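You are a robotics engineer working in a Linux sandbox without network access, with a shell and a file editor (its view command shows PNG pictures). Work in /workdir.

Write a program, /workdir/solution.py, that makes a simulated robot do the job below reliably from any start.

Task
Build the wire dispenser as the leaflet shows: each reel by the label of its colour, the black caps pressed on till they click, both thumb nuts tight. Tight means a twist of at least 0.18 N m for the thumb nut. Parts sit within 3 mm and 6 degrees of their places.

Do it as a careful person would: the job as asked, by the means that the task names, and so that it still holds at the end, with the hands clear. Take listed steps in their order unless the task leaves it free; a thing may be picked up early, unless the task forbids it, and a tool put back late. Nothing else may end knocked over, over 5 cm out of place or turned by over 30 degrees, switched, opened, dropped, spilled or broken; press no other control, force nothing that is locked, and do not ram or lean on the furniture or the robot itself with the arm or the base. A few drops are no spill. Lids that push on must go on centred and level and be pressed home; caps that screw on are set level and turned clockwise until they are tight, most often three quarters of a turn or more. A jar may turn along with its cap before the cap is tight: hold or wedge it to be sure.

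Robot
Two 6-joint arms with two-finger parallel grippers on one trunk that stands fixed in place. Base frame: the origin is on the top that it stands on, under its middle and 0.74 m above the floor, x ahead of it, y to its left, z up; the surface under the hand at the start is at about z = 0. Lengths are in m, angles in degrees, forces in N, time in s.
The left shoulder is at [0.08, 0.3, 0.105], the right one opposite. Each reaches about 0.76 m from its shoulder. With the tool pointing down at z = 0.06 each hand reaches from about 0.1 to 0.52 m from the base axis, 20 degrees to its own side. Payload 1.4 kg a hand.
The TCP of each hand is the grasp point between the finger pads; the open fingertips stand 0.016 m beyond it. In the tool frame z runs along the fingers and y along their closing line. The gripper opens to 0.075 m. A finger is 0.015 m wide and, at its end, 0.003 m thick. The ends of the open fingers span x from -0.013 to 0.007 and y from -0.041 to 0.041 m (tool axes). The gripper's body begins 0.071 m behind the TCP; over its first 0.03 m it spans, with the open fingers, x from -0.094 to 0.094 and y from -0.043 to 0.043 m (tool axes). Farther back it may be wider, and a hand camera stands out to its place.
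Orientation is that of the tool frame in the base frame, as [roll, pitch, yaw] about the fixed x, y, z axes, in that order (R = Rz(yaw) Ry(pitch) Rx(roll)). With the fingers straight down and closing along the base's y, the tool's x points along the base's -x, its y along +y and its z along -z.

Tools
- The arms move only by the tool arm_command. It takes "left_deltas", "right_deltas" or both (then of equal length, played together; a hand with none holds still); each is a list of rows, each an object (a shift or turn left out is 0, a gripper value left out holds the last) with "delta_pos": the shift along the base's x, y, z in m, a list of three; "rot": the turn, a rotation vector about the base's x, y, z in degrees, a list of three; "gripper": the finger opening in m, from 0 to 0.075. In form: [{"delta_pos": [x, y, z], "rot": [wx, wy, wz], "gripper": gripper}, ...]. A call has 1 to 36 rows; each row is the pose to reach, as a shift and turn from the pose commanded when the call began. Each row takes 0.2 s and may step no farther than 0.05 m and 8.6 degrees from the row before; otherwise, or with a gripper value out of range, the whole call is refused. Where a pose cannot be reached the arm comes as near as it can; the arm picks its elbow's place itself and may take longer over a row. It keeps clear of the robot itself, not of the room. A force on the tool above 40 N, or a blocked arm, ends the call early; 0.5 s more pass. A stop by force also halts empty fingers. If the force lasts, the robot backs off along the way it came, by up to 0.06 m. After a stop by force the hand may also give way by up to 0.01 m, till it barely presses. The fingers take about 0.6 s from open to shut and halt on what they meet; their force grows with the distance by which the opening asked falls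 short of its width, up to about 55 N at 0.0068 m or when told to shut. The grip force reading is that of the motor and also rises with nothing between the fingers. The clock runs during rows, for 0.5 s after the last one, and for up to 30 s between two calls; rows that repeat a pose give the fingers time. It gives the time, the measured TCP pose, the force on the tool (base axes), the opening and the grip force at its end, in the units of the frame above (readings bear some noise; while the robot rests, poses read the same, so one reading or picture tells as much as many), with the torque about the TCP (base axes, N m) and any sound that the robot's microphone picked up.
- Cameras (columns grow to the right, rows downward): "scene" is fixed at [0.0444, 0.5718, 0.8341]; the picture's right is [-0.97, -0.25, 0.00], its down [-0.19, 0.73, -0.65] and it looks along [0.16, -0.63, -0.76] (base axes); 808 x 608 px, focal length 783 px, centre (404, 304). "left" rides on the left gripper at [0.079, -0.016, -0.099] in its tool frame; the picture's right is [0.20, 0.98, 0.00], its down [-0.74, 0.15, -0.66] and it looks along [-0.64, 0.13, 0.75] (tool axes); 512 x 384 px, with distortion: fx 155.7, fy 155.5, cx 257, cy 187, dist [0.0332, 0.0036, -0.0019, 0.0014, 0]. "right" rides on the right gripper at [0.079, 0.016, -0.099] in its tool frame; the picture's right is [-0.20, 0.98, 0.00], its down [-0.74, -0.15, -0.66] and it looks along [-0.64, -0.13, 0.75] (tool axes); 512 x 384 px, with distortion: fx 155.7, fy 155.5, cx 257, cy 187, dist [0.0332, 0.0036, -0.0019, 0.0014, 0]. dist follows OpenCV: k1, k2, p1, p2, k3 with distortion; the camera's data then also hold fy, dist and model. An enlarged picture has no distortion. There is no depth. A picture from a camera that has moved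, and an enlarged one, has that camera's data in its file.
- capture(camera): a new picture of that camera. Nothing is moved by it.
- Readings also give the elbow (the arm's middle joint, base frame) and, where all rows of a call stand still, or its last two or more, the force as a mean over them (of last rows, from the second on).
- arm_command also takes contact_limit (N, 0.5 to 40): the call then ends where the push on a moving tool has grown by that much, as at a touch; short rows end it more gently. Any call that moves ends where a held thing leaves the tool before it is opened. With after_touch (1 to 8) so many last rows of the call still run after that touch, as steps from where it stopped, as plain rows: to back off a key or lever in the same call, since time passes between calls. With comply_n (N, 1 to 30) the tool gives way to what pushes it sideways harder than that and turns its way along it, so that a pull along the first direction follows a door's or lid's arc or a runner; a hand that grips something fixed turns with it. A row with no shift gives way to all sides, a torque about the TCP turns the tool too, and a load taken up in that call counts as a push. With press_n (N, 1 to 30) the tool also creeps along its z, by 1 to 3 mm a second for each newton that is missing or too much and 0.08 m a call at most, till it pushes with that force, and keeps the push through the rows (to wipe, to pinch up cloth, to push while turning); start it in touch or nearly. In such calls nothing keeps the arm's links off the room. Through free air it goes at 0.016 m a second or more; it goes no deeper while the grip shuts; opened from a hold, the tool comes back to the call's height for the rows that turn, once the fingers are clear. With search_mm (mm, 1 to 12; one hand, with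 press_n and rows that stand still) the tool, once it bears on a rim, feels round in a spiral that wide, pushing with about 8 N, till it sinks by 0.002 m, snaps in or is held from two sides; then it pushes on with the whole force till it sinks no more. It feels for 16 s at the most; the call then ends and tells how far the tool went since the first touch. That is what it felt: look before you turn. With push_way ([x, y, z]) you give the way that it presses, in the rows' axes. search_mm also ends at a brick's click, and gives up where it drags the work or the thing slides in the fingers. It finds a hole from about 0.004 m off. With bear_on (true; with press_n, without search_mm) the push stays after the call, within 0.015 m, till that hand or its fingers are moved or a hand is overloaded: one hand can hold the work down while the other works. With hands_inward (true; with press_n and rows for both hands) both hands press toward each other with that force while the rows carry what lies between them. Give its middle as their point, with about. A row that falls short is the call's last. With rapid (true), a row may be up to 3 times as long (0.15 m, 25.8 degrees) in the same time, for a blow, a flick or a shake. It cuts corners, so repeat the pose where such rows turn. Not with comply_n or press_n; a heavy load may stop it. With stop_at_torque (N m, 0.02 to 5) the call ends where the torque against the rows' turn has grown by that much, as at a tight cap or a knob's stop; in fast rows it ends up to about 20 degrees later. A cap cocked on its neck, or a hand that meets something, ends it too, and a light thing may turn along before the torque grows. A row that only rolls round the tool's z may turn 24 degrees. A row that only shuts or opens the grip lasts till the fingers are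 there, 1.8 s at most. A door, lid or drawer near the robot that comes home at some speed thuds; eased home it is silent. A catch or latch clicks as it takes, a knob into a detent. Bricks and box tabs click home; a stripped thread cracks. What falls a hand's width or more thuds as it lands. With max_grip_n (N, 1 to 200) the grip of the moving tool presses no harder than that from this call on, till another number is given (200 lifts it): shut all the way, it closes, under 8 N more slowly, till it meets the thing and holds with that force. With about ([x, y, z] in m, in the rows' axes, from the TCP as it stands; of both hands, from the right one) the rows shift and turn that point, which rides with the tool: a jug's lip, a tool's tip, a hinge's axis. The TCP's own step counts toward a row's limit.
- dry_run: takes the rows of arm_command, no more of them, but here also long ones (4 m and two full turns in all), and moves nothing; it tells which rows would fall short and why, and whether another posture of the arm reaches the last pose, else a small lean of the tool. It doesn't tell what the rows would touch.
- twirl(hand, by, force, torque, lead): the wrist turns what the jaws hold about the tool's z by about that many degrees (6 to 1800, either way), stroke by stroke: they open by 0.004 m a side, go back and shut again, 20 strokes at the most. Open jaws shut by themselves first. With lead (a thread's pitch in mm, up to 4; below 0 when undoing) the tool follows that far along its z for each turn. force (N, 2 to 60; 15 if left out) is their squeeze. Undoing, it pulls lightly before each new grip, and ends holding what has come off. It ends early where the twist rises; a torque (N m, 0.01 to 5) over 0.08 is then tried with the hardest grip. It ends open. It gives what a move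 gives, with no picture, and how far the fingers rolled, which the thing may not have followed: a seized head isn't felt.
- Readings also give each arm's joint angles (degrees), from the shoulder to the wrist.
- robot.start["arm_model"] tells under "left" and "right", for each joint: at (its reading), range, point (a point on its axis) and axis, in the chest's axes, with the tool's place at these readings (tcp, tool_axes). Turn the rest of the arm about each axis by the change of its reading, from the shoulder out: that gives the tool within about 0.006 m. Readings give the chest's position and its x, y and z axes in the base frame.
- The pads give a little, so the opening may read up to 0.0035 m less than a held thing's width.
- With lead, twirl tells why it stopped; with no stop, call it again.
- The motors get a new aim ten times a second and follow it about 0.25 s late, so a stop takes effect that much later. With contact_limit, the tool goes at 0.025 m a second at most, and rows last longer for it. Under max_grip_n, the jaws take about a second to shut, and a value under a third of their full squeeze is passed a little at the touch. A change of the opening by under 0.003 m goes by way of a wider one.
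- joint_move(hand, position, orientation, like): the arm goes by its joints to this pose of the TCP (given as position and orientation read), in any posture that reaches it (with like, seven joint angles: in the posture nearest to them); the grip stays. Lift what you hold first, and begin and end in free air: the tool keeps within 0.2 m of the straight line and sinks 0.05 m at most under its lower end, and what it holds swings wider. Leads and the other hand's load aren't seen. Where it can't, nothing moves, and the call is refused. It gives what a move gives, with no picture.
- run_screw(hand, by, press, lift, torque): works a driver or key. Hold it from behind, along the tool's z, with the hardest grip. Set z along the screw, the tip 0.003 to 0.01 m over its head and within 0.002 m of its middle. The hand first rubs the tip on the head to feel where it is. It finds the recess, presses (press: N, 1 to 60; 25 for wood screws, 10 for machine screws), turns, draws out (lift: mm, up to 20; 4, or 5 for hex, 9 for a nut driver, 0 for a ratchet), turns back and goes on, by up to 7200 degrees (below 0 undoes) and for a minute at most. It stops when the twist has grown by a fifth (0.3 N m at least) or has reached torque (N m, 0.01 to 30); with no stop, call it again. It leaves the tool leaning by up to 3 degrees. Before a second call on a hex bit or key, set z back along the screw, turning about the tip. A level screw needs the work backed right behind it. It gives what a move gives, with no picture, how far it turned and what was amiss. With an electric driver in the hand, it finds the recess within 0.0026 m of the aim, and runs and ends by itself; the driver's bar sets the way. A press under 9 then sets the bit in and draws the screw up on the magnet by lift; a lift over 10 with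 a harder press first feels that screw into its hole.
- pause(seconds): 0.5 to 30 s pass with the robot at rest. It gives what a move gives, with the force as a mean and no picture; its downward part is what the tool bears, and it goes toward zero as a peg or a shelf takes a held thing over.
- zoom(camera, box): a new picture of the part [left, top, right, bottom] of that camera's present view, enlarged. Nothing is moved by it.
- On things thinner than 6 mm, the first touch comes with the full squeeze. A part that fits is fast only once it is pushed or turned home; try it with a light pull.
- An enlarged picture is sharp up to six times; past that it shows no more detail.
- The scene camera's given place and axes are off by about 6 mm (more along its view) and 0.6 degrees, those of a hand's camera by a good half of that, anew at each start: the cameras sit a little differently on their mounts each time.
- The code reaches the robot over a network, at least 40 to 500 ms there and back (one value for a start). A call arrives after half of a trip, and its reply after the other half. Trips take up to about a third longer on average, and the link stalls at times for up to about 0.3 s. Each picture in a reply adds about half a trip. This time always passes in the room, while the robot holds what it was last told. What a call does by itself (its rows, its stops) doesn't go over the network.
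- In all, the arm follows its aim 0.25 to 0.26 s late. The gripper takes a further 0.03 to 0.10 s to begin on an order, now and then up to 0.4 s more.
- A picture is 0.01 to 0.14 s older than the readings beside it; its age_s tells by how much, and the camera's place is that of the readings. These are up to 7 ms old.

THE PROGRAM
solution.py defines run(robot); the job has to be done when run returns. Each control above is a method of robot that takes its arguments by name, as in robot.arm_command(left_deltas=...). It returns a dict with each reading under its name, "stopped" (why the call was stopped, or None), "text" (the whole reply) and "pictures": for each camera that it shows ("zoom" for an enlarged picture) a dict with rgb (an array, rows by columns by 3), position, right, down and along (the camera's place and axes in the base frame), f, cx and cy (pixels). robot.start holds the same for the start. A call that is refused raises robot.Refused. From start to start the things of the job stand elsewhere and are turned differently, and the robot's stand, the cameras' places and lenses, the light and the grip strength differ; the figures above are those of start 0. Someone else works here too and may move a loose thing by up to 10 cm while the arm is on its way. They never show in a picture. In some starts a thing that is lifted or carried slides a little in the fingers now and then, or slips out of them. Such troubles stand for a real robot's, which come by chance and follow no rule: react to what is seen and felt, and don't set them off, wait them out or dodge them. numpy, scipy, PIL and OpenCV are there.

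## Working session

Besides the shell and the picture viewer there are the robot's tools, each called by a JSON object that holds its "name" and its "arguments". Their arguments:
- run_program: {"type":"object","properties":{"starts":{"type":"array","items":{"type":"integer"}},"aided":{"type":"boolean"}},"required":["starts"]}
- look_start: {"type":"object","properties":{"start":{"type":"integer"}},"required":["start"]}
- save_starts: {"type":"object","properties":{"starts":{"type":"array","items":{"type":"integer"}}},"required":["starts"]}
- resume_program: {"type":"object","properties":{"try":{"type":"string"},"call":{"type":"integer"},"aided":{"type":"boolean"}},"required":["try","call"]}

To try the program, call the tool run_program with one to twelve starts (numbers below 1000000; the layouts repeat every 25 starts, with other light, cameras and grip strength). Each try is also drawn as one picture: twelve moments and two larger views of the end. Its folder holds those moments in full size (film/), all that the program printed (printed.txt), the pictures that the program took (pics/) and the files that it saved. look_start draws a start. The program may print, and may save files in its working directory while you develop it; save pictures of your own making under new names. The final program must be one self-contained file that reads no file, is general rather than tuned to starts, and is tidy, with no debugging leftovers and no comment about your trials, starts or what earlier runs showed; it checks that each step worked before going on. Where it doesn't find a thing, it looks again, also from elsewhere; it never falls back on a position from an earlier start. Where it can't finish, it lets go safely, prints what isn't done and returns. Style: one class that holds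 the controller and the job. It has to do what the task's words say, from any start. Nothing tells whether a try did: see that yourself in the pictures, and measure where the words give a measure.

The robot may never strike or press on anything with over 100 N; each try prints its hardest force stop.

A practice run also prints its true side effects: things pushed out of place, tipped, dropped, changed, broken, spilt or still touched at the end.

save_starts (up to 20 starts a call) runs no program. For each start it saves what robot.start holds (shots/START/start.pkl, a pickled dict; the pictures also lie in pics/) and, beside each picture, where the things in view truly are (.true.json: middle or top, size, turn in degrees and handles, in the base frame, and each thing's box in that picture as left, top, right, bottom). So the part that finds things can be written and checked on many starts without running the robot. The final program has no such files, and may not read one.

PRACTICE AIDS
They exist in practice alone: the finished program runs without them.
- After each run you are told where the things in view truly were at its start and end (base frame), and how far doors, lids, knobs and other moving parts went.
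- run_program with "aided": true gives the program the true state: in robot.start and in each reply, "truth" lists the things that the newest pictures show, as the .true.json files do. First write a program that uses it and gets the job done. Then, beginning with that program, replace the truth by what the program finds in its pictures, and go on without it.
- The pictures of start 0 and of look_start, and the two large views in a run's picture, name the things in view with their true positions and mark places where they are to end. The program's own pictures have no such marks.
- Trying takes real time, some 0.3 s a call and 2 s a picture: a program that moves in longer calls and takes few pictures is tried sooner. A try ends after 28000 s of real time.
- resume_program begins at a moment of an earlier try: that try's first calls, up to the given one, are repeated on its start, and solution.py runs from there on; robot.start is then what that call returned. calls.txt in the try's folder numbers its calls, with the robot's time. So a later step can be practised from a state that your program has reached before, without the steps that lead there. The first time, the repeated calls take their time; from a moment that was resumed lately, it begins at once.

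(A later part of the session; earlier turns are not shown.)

```bash
cd /workdir && ls && wc -l src/*.py dev/*.py && cat src/a_geometry.py
```

```text
dev
pics
runs
shots
solution.py
src
start0
stats.py
  129 src/a_geometry.py
  206 src/b_vision.py
  241 src/d_robot.py
    4 dev/build.py
    9 dev/cam.py
   36 dev/core0.py
    9 dev/fake.py
   23 dev/hook.py
   36 dev/kin.py
   11 dev/mont.py
   17 dev/ortho.py
   37 dev/probe1.py
   11 dev/t1.py
   47 dev/t2.py
   29 dev/t3.py
   40 dev/t4.py
   45 dev/t5.py
   16 dev/t6.py
   24 dev/t7.py
   66 dev/t8.py
   20 dev/t9.py
   42 dev/vis0.py
 1098 total
"""Builds the wire dispenser shown on the leaflet.

The scene camera gives a map of the table.  Each arm is calibrated against the dispenser's
base, then fetches parts under its hand camera and lines them up with their pins by sight.
Lengths are in metres, poses are 4 x 4 matrices in the base frame.
"""
import itertools
from types import SimpleNamespace

import cv2
import numpy as np
from scipy.spatial.transform import Rotation

UP = np.array([0.0, 0.0, 1.0])
HANDS = ("right", "left")
JOINTS = [0, 1, 3, 4, 5, 6]                 # the entries of a joint reading that are real joints

# The hand, in tool axes.
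FULL_OPENING = 0.075
FINGERTIP = np.array([0.007, 0.0, 0.016])   # midway between the tip corners that the camera sees

# The dispenser's base.  Its frame lies in the middle of its top face, x towards the spindles.
BASE_TOP = 0.015
BASE_HALF = (0.095, 0.130)
SPINDLES = [(0.049, y) for y in (0.085, 0.0, -0.085)]
PINS = [(-0.041, 0.0), (-0.064, 0.0293), (-0.064, -0.0293)]
STUDS = [(-0.052, 0.062), (-0.052, -0.062)]
SCREWS = [(x, y) for x in (-0.083, 0.083) for y in (-0.118, 0.118)]
LABEL_X, LABEL_HALF = 0.003, (0.0086, 0.031)
COLLAR_RADIUS, COLLAR_TOP = 0.008, 0.015


# ---------------------------------------------------------------- geometry and kinematics

def turn(vector):
    return cv2.Rodrigues(np.asarray(vector, float))[0]


def turn_vector(rotation):
    return Rotation.from_matrix(rotation).as_rotvec()


def frame(position=(0, 0, 0), rotation=np.eye(3)):
    pose = np.eye(4)
    pose[:3, :3], pose[:3, 3] = rotation, position
    return pose


def level_frame(position, yaw=0.0):
    return frame(position, turn(UP * np.radians(yaw)))


def yaw_of(pose):
    return np.degrees(np.arctan2(pose[1, 0], pose[0, 0]))


def tilt_of(pose):
    return np.degrees(np.arccos(np.clip(pose[2, 2], -1, 1)))


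def place(pose, points):
    return np.asarray(points) @ pose[:3, :3].T + pose[:3, 3]


def nudged(pose, step, pivot):
    """The pose shifted by step[:3] and turned by step[3:] about the pivot."""
    rotation = turn(step[3:])
    return frame(pivot + step[:3] - rotation @ pivot, rotation) @ pose


def raised(pose, height):
    return frame(UP * height) @ pose


def tool_rotation(heading, lean):
    """Fingers down, leaning towards the heading, with the hand camera on the other side."""
    return turn(UP * np.radians(heading)) @ turn([0, -np.radians(lean), 0]) @ np.diag([-1.0, 1, -1])


def forward(arm, angles):
    """The tool pose and each joint's axis and point at these joint angles."""
    motion, axes, points = np.eye(4), [], []
    for axis, point, change in zip(arm.axes, arm.points, angles - arm.home_angles):
        axes.append(motion[:3, :3] @ axis)
        points.append(motion[:3, :3] @ point + motion[:3, 3])
        rotation = turn(axis * change)
        motion = motion @ frame(point - rotation @ point, rotation)
    return motion @ arm.home_pose, np.array(axes), np.array(points)


def joint_twists(axes, points, pivot):
    return np.vstack([np.cross(axes, pivot - points).T, axes.T])


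def inverse(arm, pose, angles=None):
    """Joint angles for a tool pose, whatever the joint limits; None beyond the arm's length."""
    if angles is None:
        angles = arm.home_angles.copy()
        out = pose[:2, 3] - arm.points[0, :2]
        azimuth = np.arctan2(out[1], out[0])
        roll = (np.arctan2(-pose[0, 1], pose[1, 1]) - azimuth + np.pi) % (2 * np.pi) - np.pi
        angles[:] = azimuth * arm.axes[0, 2], 0.4, 1.3, 1.3, np.pi / 2, roll * arm.axes[5, 2]
    weight = np.array([1, 1, 1, 0.2, 0.2, 0.2])
    for _ in range(14):
        now, axes, points = forward(arm, angles)
        spin = cv2.Rodrigues(pose[:3, :3] @ now[:3, :3].T)[0].ravel()
        error = np.r_[pose[:3, 3] - now[:3, 3], spin] * weight
        if np.abs(error).max() < 1e-5:
            return angles
        jacobian = joint_twists(axes, points, now[:3, 3]) * weight[:, None]
        step = np.linalg.solve(jacobian.T @ jacobian + 1e-6 * np.eye(6), jacobian.T @ error)
        angles = angles + step * min(1.0, 0.5 / np.abs(step).max())
    return None


def reaches(arm, pose):
    """Whether the arm can truly take this pose, with some room left in every joint."""
    angles = inverse(arm, pose)
    if angles is None:
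        return False
    angles, margin = angles - arm.offsets, np.radians([5, 5, 16, 2.5, 8, 6])
    return bool(np.all(angles > arm.limits[:, 0] + margin) and np.all(angles < arm.limits[:, 1] - margin))


def azimuth_of(arm, point):
    out = point[:2] - arm.points[0, :2]
    return np.degrees(np.arctan2(out[1], out[0]))
```

```bash
cd /workdir && cat src/b_vision.py
```

```text
# ---------------------------------------------------------------- pictures

def picture_pose(picture):
    axes = np.array([picture["right"], picture["down"], picture["along"]]).T
    return frame(picture["position"], Rotation.from_matrix(axes).as_matrix())


def make_view(picture, pose):
    return SimpleNamespace(rgb=picture["rgb"].astype(np.float32), pose=pose, lens=picture.get("dist"),
                           focal=np.array([picture["f"], picture.get("fy", picture["f"])]),
                           centre=np.array([picture["cx"], picture["cy"]]) - 0.5)


def project(view, points):
    local = (points - view.pose[:3, 3]) @ view.pose[:3, :3]
    flat = np.clip(local[..., :2] / np.maximum(local[..., 2:], 1e-4), -9, 9)
    if view.lens is not None:
        k1, k2, p1, p2 = view.lens[:4]
        x, y = flat[..., 0], flat[..., 1]
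        r2 = x * x + y * y
        gain = 1 + k1 * r2 + k2 * r2 * r2
        flat = np.stack([x * gain + 2 * p1 * x * y + p2 * (r2 + 2 * x * x),
                         y * gain + 2 * p2 * x * y + p1 * (r2 + 2 * y * y)], -1)
    return np.clip(flat * view.focal + view.centre, -9999, 9999)


def sample(view, pixels):
    """Colours at a two-dimensional array of pixels; NaN outside the picture."""
    pixels = pixels.astype(np.float32)
    return cv2.remap(view.rgb, pixels[..., 0], pixels[..., 1], cv2.INTER_LINEAR, borderValue=(np.nan,) * 3)


def ground_grid(centre, half, height, step):
    xs, ys = (centre[k] + np.arange(-half[k], half[k] + step / 2, step) for k in (0, 1))
    return np.stack([*np.meshgrid(xs, ys, indexing="ij"), np.full((len(xs), len(ys)), height)], -1)


def top_view(view, grid):
    return sample(view, project(view, grid))


def table_colour(colours):
    """The commonest colour among those that could be the table's pale wood."""
    colours = colours.reshape(-1, 3)
    red, green, blue = colours.T
    pale = (red > 1.25 * blue) & (green > 0.72 * red) & (green < 1.08 * red) & (red > 60)
    return np.median(colours[pale], 0) if pale.sum() > 200 else None


def shades(colours, table):
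    """Logarithms of brightness, redness and blueness, each relative to the table."""
    logs = np.log((np.nan_to_num(colours, nan=0.0) + 4) / (table + 4))
    return np.stack([logs[..., 1], logs[..., 0] - logs[..., 1], logs[..., 2] - logs[..., 1]], -1)


# ---------------------------------------------------------------- fitting outlines to edges

CONTRAST = {"blue": (-1, 0, 1), "green": (-1, 1, 0), "red": (1, -1, 0), "metal": (-0.3, 0, 1)}


def circle(centre, radius, count):
    angles = np.arange(count) * 2 * np.pi / count
    outward = np.c_[np.cos(angles), np.sin(angles), np.zeros(count)]
    return np.asarray(centre) + radius * outward, outward


def rectangle(centre, half, step):
    points, outward = [], []
    for axis, side in itertools.product((0, 1), (-1, 1)):
        normal, along = np.eye(3)[axis] * side, np.eye(3)[1 - axis]
        reach = half[1 - axis] - 0.002
        for shift in np.linspace(-reach, reach, int(2 * reach / step) + 2):
            points.append(np.asarray(centre) + normal * half[axis] + along * shift)
            outward.append(normal)
    return np.array(points), np.array(outward)


def outline(*curves):
    """Joins curves (points, outward directions, colour weights that fall outwards)."""
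    return SimpleNamespace(points=np.vstack([c[0] for c in curves]), outward=np.vstack([c[1] for c in curves]),
                           contrast=np.vstack([np.tile(c[2], (len(c[0]), 1)) for c in curves]).astype(float))


def base_outline(labels):
    curves = [(*rectangle((LABEL_X, y, 0.0003), LABEL_HALF, 0.003), CONTRAST[colour])
              for colour, (_, y) in zip(labels, SPINDLES)]
    curves += [(*circle((x, y, 0.0005), 0.004, 16), CONTRAST["metal"]) for x, y in SCREWS]
    curves += [(*circle((x, y, COLLAR_TOP), COLLAR_RADIUS, 24), CONTRAST["metal"]) for x, y in STUDS]
    return outline(*curves)


def find_edges(view, shape, pose, reach):
    """For each outline point, the strongest edge within reach along its normal in the picture.

    Returns edge pixels, normals, pixels per metre and which points have an edge at all.
    """
    pixels = project(view, place(pose, shape.points))
    along = project(view, place(pose, shape.points + 1e-4 * np.cross(shape.outward, UP))) - pixels
    normals = along[:, ::-1] * [-1, 1] / (np.linalg.norm(along, axis=1, keepdims=True) + 1e-12)
    scale = ((project(view, place(pose, shape.points + 1e-4 * shape.outward)) - pixels) * normals).sum(1) / 1e-4
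    normals, scale = normals * np.sign(scale)[:, None], np.abs(scale) + 1e-6
    span = np.clip(reach * scale, 2, 30)
    count = int(2 * span.max()) + 4
    steps = np.arange(-count, count + 1) * 0.5
    colours = sample(view, pixels[:, None] + steps[None, :, None] * normals[:, None])
    drop = np.nan_to_num(colours[:, :-4] + colours[:, 1:-3] - colours[:, 3:-1] - colours[:, 4:]) / 2
    drop /= np.nan_to_num(colours[:, 2:-2]).mean((1, 2), keepdims=True) + 10
    either_way = ~shape.contrast.any(1, keepdims=True)
    strength = np.where(either_way, np.linalg.norm(drop, axis=2), (drop * shape.contrast[:, None]).sum(2))
    steps, rows = steps[2:-2], np.arange(len(pixels))
    best = np.where(np.abs(steps) <= span[:, None], strength, -9).argmax(1)
    before, peak, after = (strength[rows, best + k] for k in (-1, 0, 1))
    shift = steps[best] + 0.5 * np.clip(0.5 * (before - after) / np.minimum(before - 2 * peak + after, -1e-6), -0.5, 0.5)
    found = (peak > 0.06) & (peak >= before) & (peak >= after) & np.isfinite(colours[:, count, 0])
    return pixels + shift[:, None] * normals, normals, scale, found


def fit_outline(views, shape, guess, pivot, doubt, reaches_out, start=None):
    """Fits an outline's pose to the views.

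    doubt holds the guess's standard deviations (shifts of the pivot, then turns).  The result
    has the pose, its covariance and which outline points lie on an edge.
    """
    prior, step = np.diag(np.asarray(doubt, float) ** -2), np.zeros(6) if start is None else start.copy()
    for reach in reaches_out:
        edges = [find_edges(view, shape, nudged(guess, step, pivot), reach) for view in views]
        pixel = np.concatenate([1 / edge[2] for edge in edges])
        found = np.concatenate([edge[3] for edge in edges])
        noise = 0.5 * pixel + 0.00005

        def misses(at):
            points = place(nudged(guess, at, pivot), shape.points)
            return pixel * np.concatenate([((project(view, points) - edge[0]) * edge[1]).sum(1)
                                           for view, edge in zip(views, edges)])

        miss = misses(step)
        jacobian = np.array([(misses(step + 1e-6 * axis) - miss) / 1e-6 for axis in np.eye(6)]).T
        for _ in range(4):
            weight = found / (1 + (miss / np.maximum(noise, reach / 4)) ** 2) ** 2 / (2 * noise + reach / 4) ** 2
            information = jacobian.T @ (jacobian * weight[:, None]) + prior
            change = -np.linalg.solve(information, jacobian.T @ (weight * miss) + prior @ step)
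            step, miss = step + change, miss + jacobian @ change
    on_edge = (found & (np.abs(miss) < 2 * noise)).reshape(len(views), -1).any(0)
    return SimpleNamespace(pose=nudged(guess, step, pivot), on_edge=on_edge, pivot=pivot,
                           covariance=np.linalg.inv(information - prior + 1e-3 * prior))


# ---------------------------------------------------------------- finding the dispenser's base

def label_maps(colours, table):
    _, redness, blueness = np.moveaxis(shades(colours, table), -1, 0)
    return {"blue": np.clip((blueness - 0.6) * 4, 0, 1) * (redness < -0.3),
            "green": np.clip((-redness - 0.4) * 4, 0, 1) * (blueness < 0.45),
            "red": np.clip((redness - 0.5) * 4, 0, 1) * (blueness > 0.1)}


def match_labels(view, table, centre, half, yaws, orders):
    """The best match of the row of three labels: its score, level pose and order of colours."""
    step = 0.002
    grid = ground_grid(centre, np.add(half, 0.13), BASE_TOP, step)
    maps = {name: cv2.dilate(m.astype(np.float32), np.ones((2, 2))) for name, m in label_maps(top_view(view, grid), table).items()}
    best = (-np.inf, None, None)
    for yaw in yaws:
        scores = {}
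        for slot, (_, y) in enumerate(SPINDLES):
            corners = [(LABEL_X + a * LABEL_HALF[0], y + b * LABEL_HALF[1], 0) for a, b in ((1, 1), (1, -1), (-1, -1), (-1, 1))]
            mask = np.zeros((131, 131), np.float32)
            cv2.fillPoly(mask, [np.round(place(level_frame((0, 0, 0), yaw), corners)[:, 1::-1] / step + 65).astype(np.int32)], 1)
            mask = (1.7 * mask - 0.7 * cv2.dilate(mask, np.ones((9, 9)))) / mask.sum()
            for colour in {order[slot] for order in orders}:
                scores[slot, colour] = cv2.matchTemplate(maps[colour], mask, cv2.TM_CCORR)
        for order in orders:
            _, score, _, (column, row) = cv2.minMaxLoc(sum(scores[key] for key in enumerate(order)) / 3)
            if score > best[0]:
                best = (score, level_frame(grid[row + 65, column + 65], yaw), order)
    return best


def find_fingertips(view, opening):
    """The point FINGERTIP in camera axes, from a view in tool axes; None if the tips are unclear."""
    brightness = cv2.GaussianBlur(view.rgb[..., 0], (0, 0), 1.0)
    across = np.array([0, opening / 2 + 0.001, 0])
    rays = []
    for side in (1, -1):
        tip, shaft = project(view, FINGERTIP + side * across + np.array([[0, 0, 0], [-0.003, side * 0.006, -0.03]]))
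        column, row = np.round(shaft).astype(int)
        if not (4 < row < brightness.shape[0] - 4 and 4 < column < brightness.shape[1] - 4):
            return None
        dark = np.median(brightness[row - 4:row + 5, column - 4:column + 5])
        light = np.percentile(brightness[:max(int(tip[1]), 20)], 30)
        mask = cv2.morphologyEx((brightness < (dark + light) / 2).astype(np.uint8), cv2.MORPH_OPEN, np.ones((3, 3)))
        parts = cv2.connectedComponents(mask)[1]
        pixels = np.argwhere(parts == parts[row, column])[:, ::-1]
        pixels = pixels[np.linalg.norm(pixels - tip, axis=1) < 0.016 * view.focal[0] / 0.14]
        if not mask[row, column] or light < 1.5 * dark or len(pixels) < 50:
            return None
        extent = pixels @ ((tip - shaft) / np.linalg.norm(tip - shaft))
        end = pixels[extent > extent.max() - 3]
        if len(end) > 45:
            return None
        rays.append(np.r_[(end.mean(0) - view.centre) / view.focal, 1])
    depths = np.linalg.lstsq(np.c_[rays[0], -rays[1]], 2 * across @ view.pose[:3, :3], rcond=None)[0]
    middle = (depths[0] * rays[0] + depths[1] * rays[1]) / 2
    return middle if np.linalg.norm(place(view.pose, middle) - FINGERTIP) < 0.015 else None
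```

```bash
cd /workdir && cat src/d_robot.py && cat dev/probe1.py dev/hook.py dev/build.py dev/fake.py dev/mont.py dev/cam.py
```

```text
# ---------------------------------------------------------------- the controller and the job

class DispenserBuilder:
    """Drives the robot through the leaflet's steps.  A step that cannot be done raises RuntimeError."""

    def __init__(self, robot):
        self.robot, self.reading = robot, robot.start
        self.arms = {hand: self.describe_arm(hand) for hand in HANDS}
        self.lenses = {name: make_view(picture, np.eye(4)) for name, picture in robot.start["pictures"].items()}
        self.scene_shift = np.zeros(3)      # corrects the scene camera's given place
        self.tables = {}                    # the table's colour in each camera
        self.base = self.base_guess = self.labels = self.base_shape = None
        self.sightings = []                 # hand camera fits of the base, for calibration

    # ------------------------------------------------------------ readings and motion

    def describe_arm(self, hand):
        model, chest = self.robot.start["arm_model"][hand], np.array(self.robot.start["chest position"])
        axes = np.array(model["axis"])[JOINTS]
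        home = frame(model["tcp"] + chest, Rotation.from_matrix(np.array(model["tool_axes"]).T).as_matrix())
        mount = np.linalg.inv(home) @ picture_pose(self.robot.start["pictures"][hand])
        return SimpleNamespace(
            axes=axes / np.linalg.norm(axes, axis=1, keepdims=True), points=np.array(model["point"])[JOINTS] + chest,
            home_angles=np.radians(model["at"])[JOINTS], home_pose=home, limits=np.radians(model["range"])[JOINTS],
            given_mount=mount, mount=mount, mount_turn=np.zeros(3), offsets=np.zeros(6), calibrated=False, parked=False)

    def call(self, control, **arguments):
        reply = getattr(self.robot, control)(**arguments)
        if "left_position" in reply:
            self.reading = reply
        return reply

    def read_pose(self, hand):
        rotation = Rotation.from_euler("xyz", self.reading[hand + "_orientation"], degrees=True)
        return frame(self.reading[hand + "_position"], rotation.as_matrix())

    def true_angles(self, hand, pose=None):
        """Calibrated joint angles.  They come from the pose, which is read more finely than they are."""
        arm, coarse = self.arms[hand], np.radians(self.reading[hand + "_joint angles"])[JOINTS]
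        angles = inverse(arm, self.read_pose(hand) if pose is None else pose, coarse)
        return (coarse if angles is None else angles) + arm.offsets

    def tool(self, hand):
        return forward(self.arms[hand], self.true_angles(hand))[0]

    def opening(self, hand):
        return self.reading[hand + "_width"]

    def move(self, hand, *poses, opening=None, stride=0.03, **options):
        """Moves the tool through true poses, never dipping below the straight line between two."""
        arm, angles = self.arms[hand], self.true_angles(hand)
        arm.parked, path = False, []
        start = forward(arm, angles - arm.offsets)[0]
        for pose in poses:
            here, goal = forward(arm, angles)[0], inverse(arm, pose)
            if goal is None:
                raise RuntimeError(f"the {hand} arm cannot reach {pose[:3, 3].round(3)}")
            length, change = np.linalg.norm(pose[:3, 3] - here[:3, 3]), np.abs(goal - angles)
            sweep = np.degrees(change[0] + change[4] + change[5] + abs((goal - angles)[1:4].sum()))
            count = int(max(length * 1.2 / stride, sweep / 8, np.degrees(change[0]) * 0.012 / stride)) + 1
            for share in np.arange(1, count + 1) / count:
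                between = angles + share * (goal - angles)
                straight = here[:3, 3] + share * (pose[:3, 3] - here[:3, 3])
                error = straight - forward(arm, between)[0][:3, 3]
                path.append(frame(error if length < 0.13 else UP * max(error[2], 0)) @ forward(arm, between - arm.offsets)[0])
            angles = goal
        for first in range(0, len(path), 36):
            rows = [{"delta_pos": (pose[:3, 3] - start[:3, 3]).tolist(),
                     "rot": np.degrees(turn_vector(pose[:3, :3] @ start[:3, :3].T)).tolist()} for pose in path[first:first + 36]]
            if opening is not None:
                rows[0]["gripper"] = float(opening)
            reply = self.call("arm_command", **{hand + "_deltas": rows}, **options)
            if reply["stopped"]:
                break
            start = path[first:first + 36][-1]
        return reply

    def shift(self, hand, offset, **options):
        return self.move(hand, frame(offset) @ self.tool(hand), **options)

    def settle(self, hand, pose, tolerance=0.0007):
        """Works against the joints' friction until the fingertips are where the pose puts them."""
        for _ in range(5):
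            error = place(pose, FINGERTIP) - place(self.tool(hand), FINGERTIP)
            if np.linalg.norm(error) < tolerance:
                break
            self.shift(hand, error)

    def grip(self, hand, opening, **options):
        return self.call("arm_command", **{hand + "_deltas": [{"gripper": float(opening)}]}, **options)

    def overhead(self, hand, pose, height):
        """The pose with its fingertips at this height at least, drawn in where the arm is too short."""
        arm = self.arms[hand]
        pose = raised(pose, max(height - place(pose, FINGERTIP)[2], 0))
        inward = np.r_[arm.points[0, :2] - pose[:2, 3], 0]
        for _ in range(15):
            if reaches(arm, pose):
                break
            pose = frame(0.008 * inward / np.linalg.norm(inward)) @ pose
        return pose

    def travel(self, hand, pose, opening=None, height=0.09):
        """Goes up, across and down to the pose, with the other arm out of the way."""
        self.park(HANDS[1 - HANDS.index(hand)])
        way = [self.overhead(hand, self.tool(hand), height), self.overhead(hand, pose, height), pose]
        if self.move(hand, *way, opening=opening)["stopped"]:
            self.move(hand, *way[1:])

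    def park(self, hand):
        arm = self.arms[hand]
        if not arm.parked:
            heading = 110.0 * np.sign(arm.points[0, 1])
            spot = place(level_frame(arm.points[0] * [1, 1, 0], heading), (0.27, 0, 0.15))
            self.move(hand, self.overhead(hand, self.tool(hand), 0.11), frame(spot, tool_rotation(heading, 8)), stride=0.04)
            arm.parked = True

    # ------------------------------------------------------------ looking

    def look(self, camera, points=None):
        """A view with the camera's true pose; enlarged around the points, if any are given."""
        if points is None:
            picture = self.call("capture", camera=camera)["pictures"][camera]
        else:
            lens = self.lenses[camera]
            lens.pose = self.camera_pose(camera)
            size, pixels = np.array(lens.rgb.shape[1::-1]), project(lens, np.asarray(points).reshape(-1, 3))
            low, high = np.clip(pixels.min(0), 0, size), np.clip(pixels.max(0), 0, size)
            half = size / 2 * np.clip(((high - low) / size).max(), 1 / 6, 0.95)
            middle = np.clip((low + high) / 2, half, size - half)
            box = np.r_[middle - half, middle + half].round().astype(int).tolist()
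            picture = self.call("zoom", camera=camera, box=box)["pictures"]["zoom"]
        view = make_view(picture, self.camera_pose(camera, picture))
        if camera in HANDS:
            view.angles = self.true_angles(camera, self.pictured_pose(camera, picture)) - self.arms[camera].offsets
        return view

    def pictured_pose(self, hand, picture):
        return picture_pose(picture) @ np.linalg.inv(self.arms[hand].given_mount)

    def camera_pose(self, camera, picture=None):
        if camera not in HANDS:
            return frame(self.scene_shift) @ picture_pose(self.robot.start["pictures"][camera])
        arm = self.arms[camera]
        return forward(arm, self.true_angles(camera, picture and self.pictured_pose(camera, picture)))[0] @ arm.mount

    def base_corners(self, margin=0.0):
        return place(self.base, [(a * (BASE_HALF[0] + margin), b * (BASE_HALF[1] + margin), 0) for a in (-1, 1) for b in (-1, 1)])

    # ------------------------------------------------------------ the base and calibration

    def find_base(self):
        """Finds the base and the order of its labels with the scene camera."""
        view = self.look("scene")
        self.tables["scene"] = table_colour(top_view(view, ground_grid((0.3, 0), (0.2, 0.35), 0, 0.005)))
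        orders = list(itertools.permutations(("blue", "green", "red")))
        score, self.base, self.labels = match_labels(view, self.tables["scene"], (0.38, -0.05), (0.15, 0.4), range(-30, 31, 5), orders)
        self.base_shape = base_outline(self.labels)
        view = self.look("scene", self.base_corners(0.02))
        fit = fit_outline([view], self.base_shape, self.base, self.base[:3, 3], [0.01, 0.01, 1e-5, 1e-5, 1e-5, 0.1], (0.005, 0.003, 0.002, 0.001))
        print("base", score, self.labels, fit.on_edge.sum(), fit.pose[:3, 3], yaw_of(fit.pose))
        self.base = self.base_guess = fit.pose

    def sight_base(self, hand, views, rough=False):
        """The base's pose as these views of one moment show it, or None.  Good fits refine the calibration."""
        pivot = place(forward(self.arms[hand], views[0].angles + self.arms[hand].offsets)[0], FINGERTIP)
        if rough:
            yaws = yaw_of(self.base) + np.arange(-8, 9, 2)
            guess = match_labels(views[0], self.tables[hand], self.base[:3, 3], (0.04, 0.04), yaws, [self.labels])[1]
            fit = fit_outline(views, self.base_shape, guess, guess[:3, 3], [0.01] * 3 + [0.06] * 3, (0.008, 0.008, 0.005, 0.003, 0.002, 0.001))
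            fit = fit_outline(views, self.base_shape, fit.pose, pivot, [0.01] * 3 + [0.06] * 3, (0.003, 0.002, 0.001, 0.001))
        else:
            fit = fit_outline(views, self.base_shape, self.base, pivot, [0.002] * 3 + [0.008] * 3, (0.003, 0.002, 0.001, 0.001))
        spread = np.sqrt(np.diag(fit.covariance))
        print("sight", hand, rough, fit.on_edge.sum(), fit.on_edge[-112:].sum(), (spread * 1000).round(2), ((fit.pose - self.base)[:3, 3] * 1000).round(1), np.degrees(turn_vector(fit.pose[:3, :3] @ self.base[:3, :3].T)).round(2))
        if fit.on_edge.sum() < (150 if rough else 50) or spread[:3].max() > 0.002:
            return None
        self.sightings.append(SimpleNamespace(
            hand=hand, angles=views[0].angles, camera=np.linalg.inv(fit.pose) @ views[0].pose,
            weight=np.linalg.inv(fit.covariance + np.diag([0.0005] * 3 + [0.002] * 3) ** 2)))
        return fit.pose

    def solve_calibration(self):
        """Fits the base's pose, the joints' offsets and the cameras' turns to all sightings."""
        doubt = np.r_[0.015, 0.015, 0.001, 0.02, np.tile([0.03] * 6 + [0.005] * 3, 2)]
        for _ in range(4):
            origin = self.base[:3, 3]
            state = np.concatenate([origin - self.base_guess[:3, 3], [np.radians(yaw_of(self.base) - yaw_of(self.base_guess))]]
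                                   + [np.r_[arm.offsets, arm.mount_turn] for arm in self.arms.values()])
            information, pull = np.diag(doubt ** -2), -state / doubt ** 2
            for sighting in self.sightings:
                arm, first = self.arms[sighting.hand], 4 + 9 * HANDS.index(sighting.hand)
                tool, axes, points = forward(arm, sighting.angles + arm.offsets)
                tip, gap = place(tool, FINGERTIP), self.base @ sighting.camera @ np.linalg.inv(tool @ arm.mount)
                error = np.r_[place(gap, tip) - tip, turn_vector(gap[:3, :3])]
                jacobian = np.zeros((6, len(state)))
                jacobian[:3, :3], jacobian[:, 3] = -np.eye(3), -np.r_[np.cross(UP, tip - origin), UP]
                jacobian[:, first:first + 6], jacobian[3:, first + 6:first + 9] = joint_twists(axes, points, tip), tool[:3, :3]
                weight = sighting.weight / max(1.0, np.sqrt(error @ sighting.weight @ error) / 4)
                information += jacobian.T @ weight @ jacobian
                pull += jacobian.T @ weight @ error
            step = np.linalg.solve(information, pull)
            self.base = nudged(self.base, np.r_[step[:3], UP * step[3]], origin)
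            for arm, change in zip(self.arms.values(), step[4:].reshape(2, 9)):
                arm.offsets, arm.mount_turn = arm.offsets + change[:6], arm.mount_turn + change[6:]
                arm.mount = nudged(arm.mount, np.r_[0, 0, 0, change[6:]], FINGERTIP)

    def calibration_poses(self, hand):
        """Varied poses from which the hand camera sees the whole base."""
        arm, middle, poses = self.arms[hand], self.base[:3, 3], []
        for back, side, swing, lean in ((0.06, 0, 0, 5), (0.02, 0.06, -50, 10), (0.02, -0.06, 50, 10), (0.04, 0, 0, 24),
                                        (0.14, 0, 0, -3), (0.07, -0.09, 65, 0), (0.07, 0.09, -65, 0)):
            heading = azimuth_of(arm, middle)
            spot = place(level_frame(middle * [1, 1, 0], heading), (-back, side, 0.115))
            poses.append(self.overhead(hand, frame(spot, tool_rotation(heading + swing, lean)), 0.1))
        return [pose for pose in poses if reaches(arm, pose)]

    def calibrate(self, hand):
        """Learns where the arm and its fingers truly are by looking at the base from several sides."""
        arm, brightest, tips = self.arms[hand], None, None
        for pose in self.calibration_poses(hand):
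            self.travel(hand, pose, opening=FULL_OPENING)
            wide = self.look(hand)
            if self.tables.get(hand) is None:
                self.tables[hand] = table_colour(top_view(wide, ground_grid(pose[:3, 3], (0.2, 0.25), 0, 0.004)))
            seen = sum(sighting.hand == hand for sighting in self.sightings)
            self.sight_base(hand, [self.look(hand, self.base_corners(0.01)), wide], rough=True)
            if tips is None:
                picture = self.call("zoom", camera=hand, box=[176, 130, 336, 250])["pictures"]["zoom"]
                view = make_view(picture, arm.given_mount)
                view.rgb = brightest = view.rgb if brightest is None else np.maximum(brightest, view.rgb)
                tips = find_fingertips(view, self.opening(hand)) if seen >= 2 else None
                if tips is not None:
                    print("tips", hand, ((place(arm.given_mount, tips) - FINGERTIP) * 1000).round(1))
                    arm.mount = frame(FINGERTIP - place(arm.mount, tips)) @ arm.mount
            self.solve_calibration()
        print("calibrated", hand, np.degrees(arm.offsets).round(2), np.degrees(arm.mount_turn).round(2), self.base[:3, 3].round(4), yaw_of(self.base))
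        if tips is None or sum(sighting.hand == hand for sighting in self.sightings) < 3:
            raise RuntimeError(f"the {hand} arm could not be calibrated")
        arm.calibrated = True


def run(robot):
    s=DispenserBuilder(robot)
    for h in HANDS: s.park(h)
    s.find_base()
    truth=s.call('capture',camera='scene')['truth']
    note(what='scenebase',base=s.base,view=None); s.look('scene',s.base_corners(0.0))
    for c in [(-.052,.03),(-.052,-.03),(.049,.045),(.049,-.045)]:
        s.look('scene',place(s.base,[(c[0]+a,c[1]+b,0.02) for a in(-.02,.02) for b in(-.055,.055)]))
    for h in ('left','right'): s.calibrate(h)
    for name,H,D,clear in (('roller',.014,.024,.002),('cap',.016,.022,.004),('nut',.014,.026,.004),('washer',.008,.04,.0015),('reel',.03,.056,.002)):
        T=[t for t in truth if name in t['name'] and 'guard' not in t['name']]
        opts=[(np.linalg.norm(np.array(t['centre'])[:2]-s.arms[h].points[0,:2]),h,np.array(t['centre'])*[1,1,0]) for t in T for h in HANDS]
        opts=[o for o in opts if o[0]>.17 and (o[1]=='right' or name in('washer','reel'))]
        d,h,c=min(opts,key=lambda o:o[0]); arm=s.arms[h]
        lean=0 if name in('roller','nut') else 18
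        R=tool_rotation(azimuth_of(arm,c),lean); x0=.005*lean/40
        G=frame(c+UP*(clear+(.007-x0)*np.sin(np.radians(lean)))-R@[x0,0,.016],R)
        box=lambda c,r:[c+[a*r,b*r,z] for a in(-1,1) for b in(-1,1) for z in(0,H)]
        s.travel(h,raised(G,H+.025),opening=min(D+.022,.075)); s.settle(h,raised(G,H+.025),.001)
        v=s.look(h,box(c,D/2+.01)); note(what='table',name=name,c=c,pose=v.pose,hand=h)
        s.move(h,raised(G,.004),stride=.012); s.settle(h,G)
        print(name,h,'at grasp',((s.tool(h)-G)[:3,3]*1000).round(1),s.reading[h+'_ft_force'])
        v=s.look(h,box(c,D/2+.01)); note(what='down',name=name,c=c,pose=v.pose,hand=h)
        s.grip(h,0,max_grip_n=30); print(' width',s.opening(h),s.reading[h+'_grasp_force'],((s.tool(h)-G)[:3,3]*1000).round(1))
        rel=np.linalg.inv(s.tool(h))@frame(c)
        s.shift(h,UP*.06); print(' width',s.opening(h),s.reading[h+'_grasp_force'])
        c2=(s.tool(h)@rel)[:3,3]
        v=s.look(h,box(c2,D/2+.005)); note(what='held',name=name,c=c2,pose=v.pose,hand=h)
        if lean==0 or name=='cap':
            over=frame(s.base[:3,3]*[1,1,0]+[-.03,0,.075])
            s.travel(h,frame(over[:3,3]-tool_rotation(azimuth_of(arm,over[:3,3]),lean)@rel[:3,3],tool_rotation(azimuth_of(arm,over[:3,3]),lean)) if lean else s.overhead(h,frame(over[:3,3]+UP*.015,tool_rotation(azimuth_of(arm,over[:3,3]),0)),.07))
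            c2=(s.tool(h)@rel)[:3,3]
            v=s.look(h,box(c2,D/2+.005)); note(what='held',name=name,c=c2,pose=v.pose,hand=h)
            s.travel(h,raised(G,.03))
        s.move(h,raised(G,.003),stride=.012); s.settle(h,G); s.grip(h,D+.012); s.shift(h,UP*.05)
    for h in HANDS: s.park(h)

# ---- practice logging
import pickle as _pickle, traceback as _tb
_LOG=[]; _NOTES=[]
_call=DispenserBuilder.call
def _logged(self,control,**k):
    r=_call(self,control,**k)
    rr=dict(r); rr['pictures']={c:{a:b for a,b in p.items() if a!='rgb'} for c,p in r['pictures'].items()}
    _LOG.append((control,k,rr))
    extra=[l for l in r['text'].split('\n') if not l.startswith(('left_','right_','chest','time','left joints','right joints'))]
    if control not in('zoom','capture') and (extra or r['stopped']): print(f'  #{len(_LOG)} t={r.get("time")} {control}:',r['stopped'],' | '.join(extra)[:400])
    return r
DispenserBuilder.call=_logged
def note(**k): _NOTES.append(dict(k,call=len(_LOG)))
_run=run
def run(robot):
    np.set_printoptions(suppress=True,linewidth=200)
    try: _run(robot)
    except Exception: print(_tb.format_exc())
    finally:
        st={k:v for k,v in robot.start.items()}
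        _pickle.dump((st,_LOG,_NOTES),open('log.pkl','wb'))
        import sys; print('.'*1500)
import sys,glob
src=''.join(open(f).read() for f in sorted(glob.glob('/workdir/src/*.py')))
for f in sys.argv[1:]: src+=open('/workdir/dev/'+f+'.py').read()
open('/workdir/solution.py','w').write(src); compile(src,'solution.py','exec')
import pickle,sys,numpy as np
sys.path.insert(0,'/workdir')
import solution as S
class R:
    start=pickle.load(open('/workdir/shots/8/start.pkl','rb'))
s=S.DispenserBuilder(R())
for h in S.HANDS:
    print(s.arms[h].mount.round(4))
    s.base=S.frame([.375,-.25,.015]); print([p[:3,3].round(3) for p in s.calibration_poses(h)])
import sys,cv2,numpy as np
def mont(ims,cols,out='/workdir/pics/t.png',w=None,names=None):
    w=w or ims[0].shape[1]; h=int(w*ims[0].shape[0]/ims[0].shape[1])
    ims=[cv2.resize(i,(w,h),interpolation=cv2.INTER_AREA) for i in ims]
    if names:
        for i,n in zip(ims,names): cv2.putText(i,str(n),(4,16),0,0.5,(0,0,255),2)
    while len(ims)%cols: ims.append(ims[0]*0)
    cv2.imwrite(out,np.vstack([np.hstack(ims[i:i+cols]) for i in range(0,len(ims),cols)]))
if __name__=='__main__':
    fs=sys.argv[3:]
    mont([cv2.imread(f) for f in fs],int(sys.argv[1]),w=int(sys.argv[2]),names=[f.split('/')[-1][:-4] for f in fs])
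import numpy as np, cv2, json
from scipy.spatial.transform import Rotation as Rot
def load(fn):
    p=json.load(open(fn[:-4]+'.json')); p={k:(np.array(v) if isinstance(v,list) else v) for k,v in p.items()}
    p['rgb']=cv2.imread(fn)[...,::-1].copy(); return p
def pose(p):
    return np.array(p['position'],float), Rot.from_matrix(np.array([p['right'],p['down'],p['along']]).T).as_matrix()
def unp(p,uv,z,T=None):
    t,R=T or pose(p); d=R@np.array([(uv[0]-p['cx'])/p['f'],(uv[1]-p['cy'])/p['f'],1]); return t+d*(z-t[2])/d[2]
```

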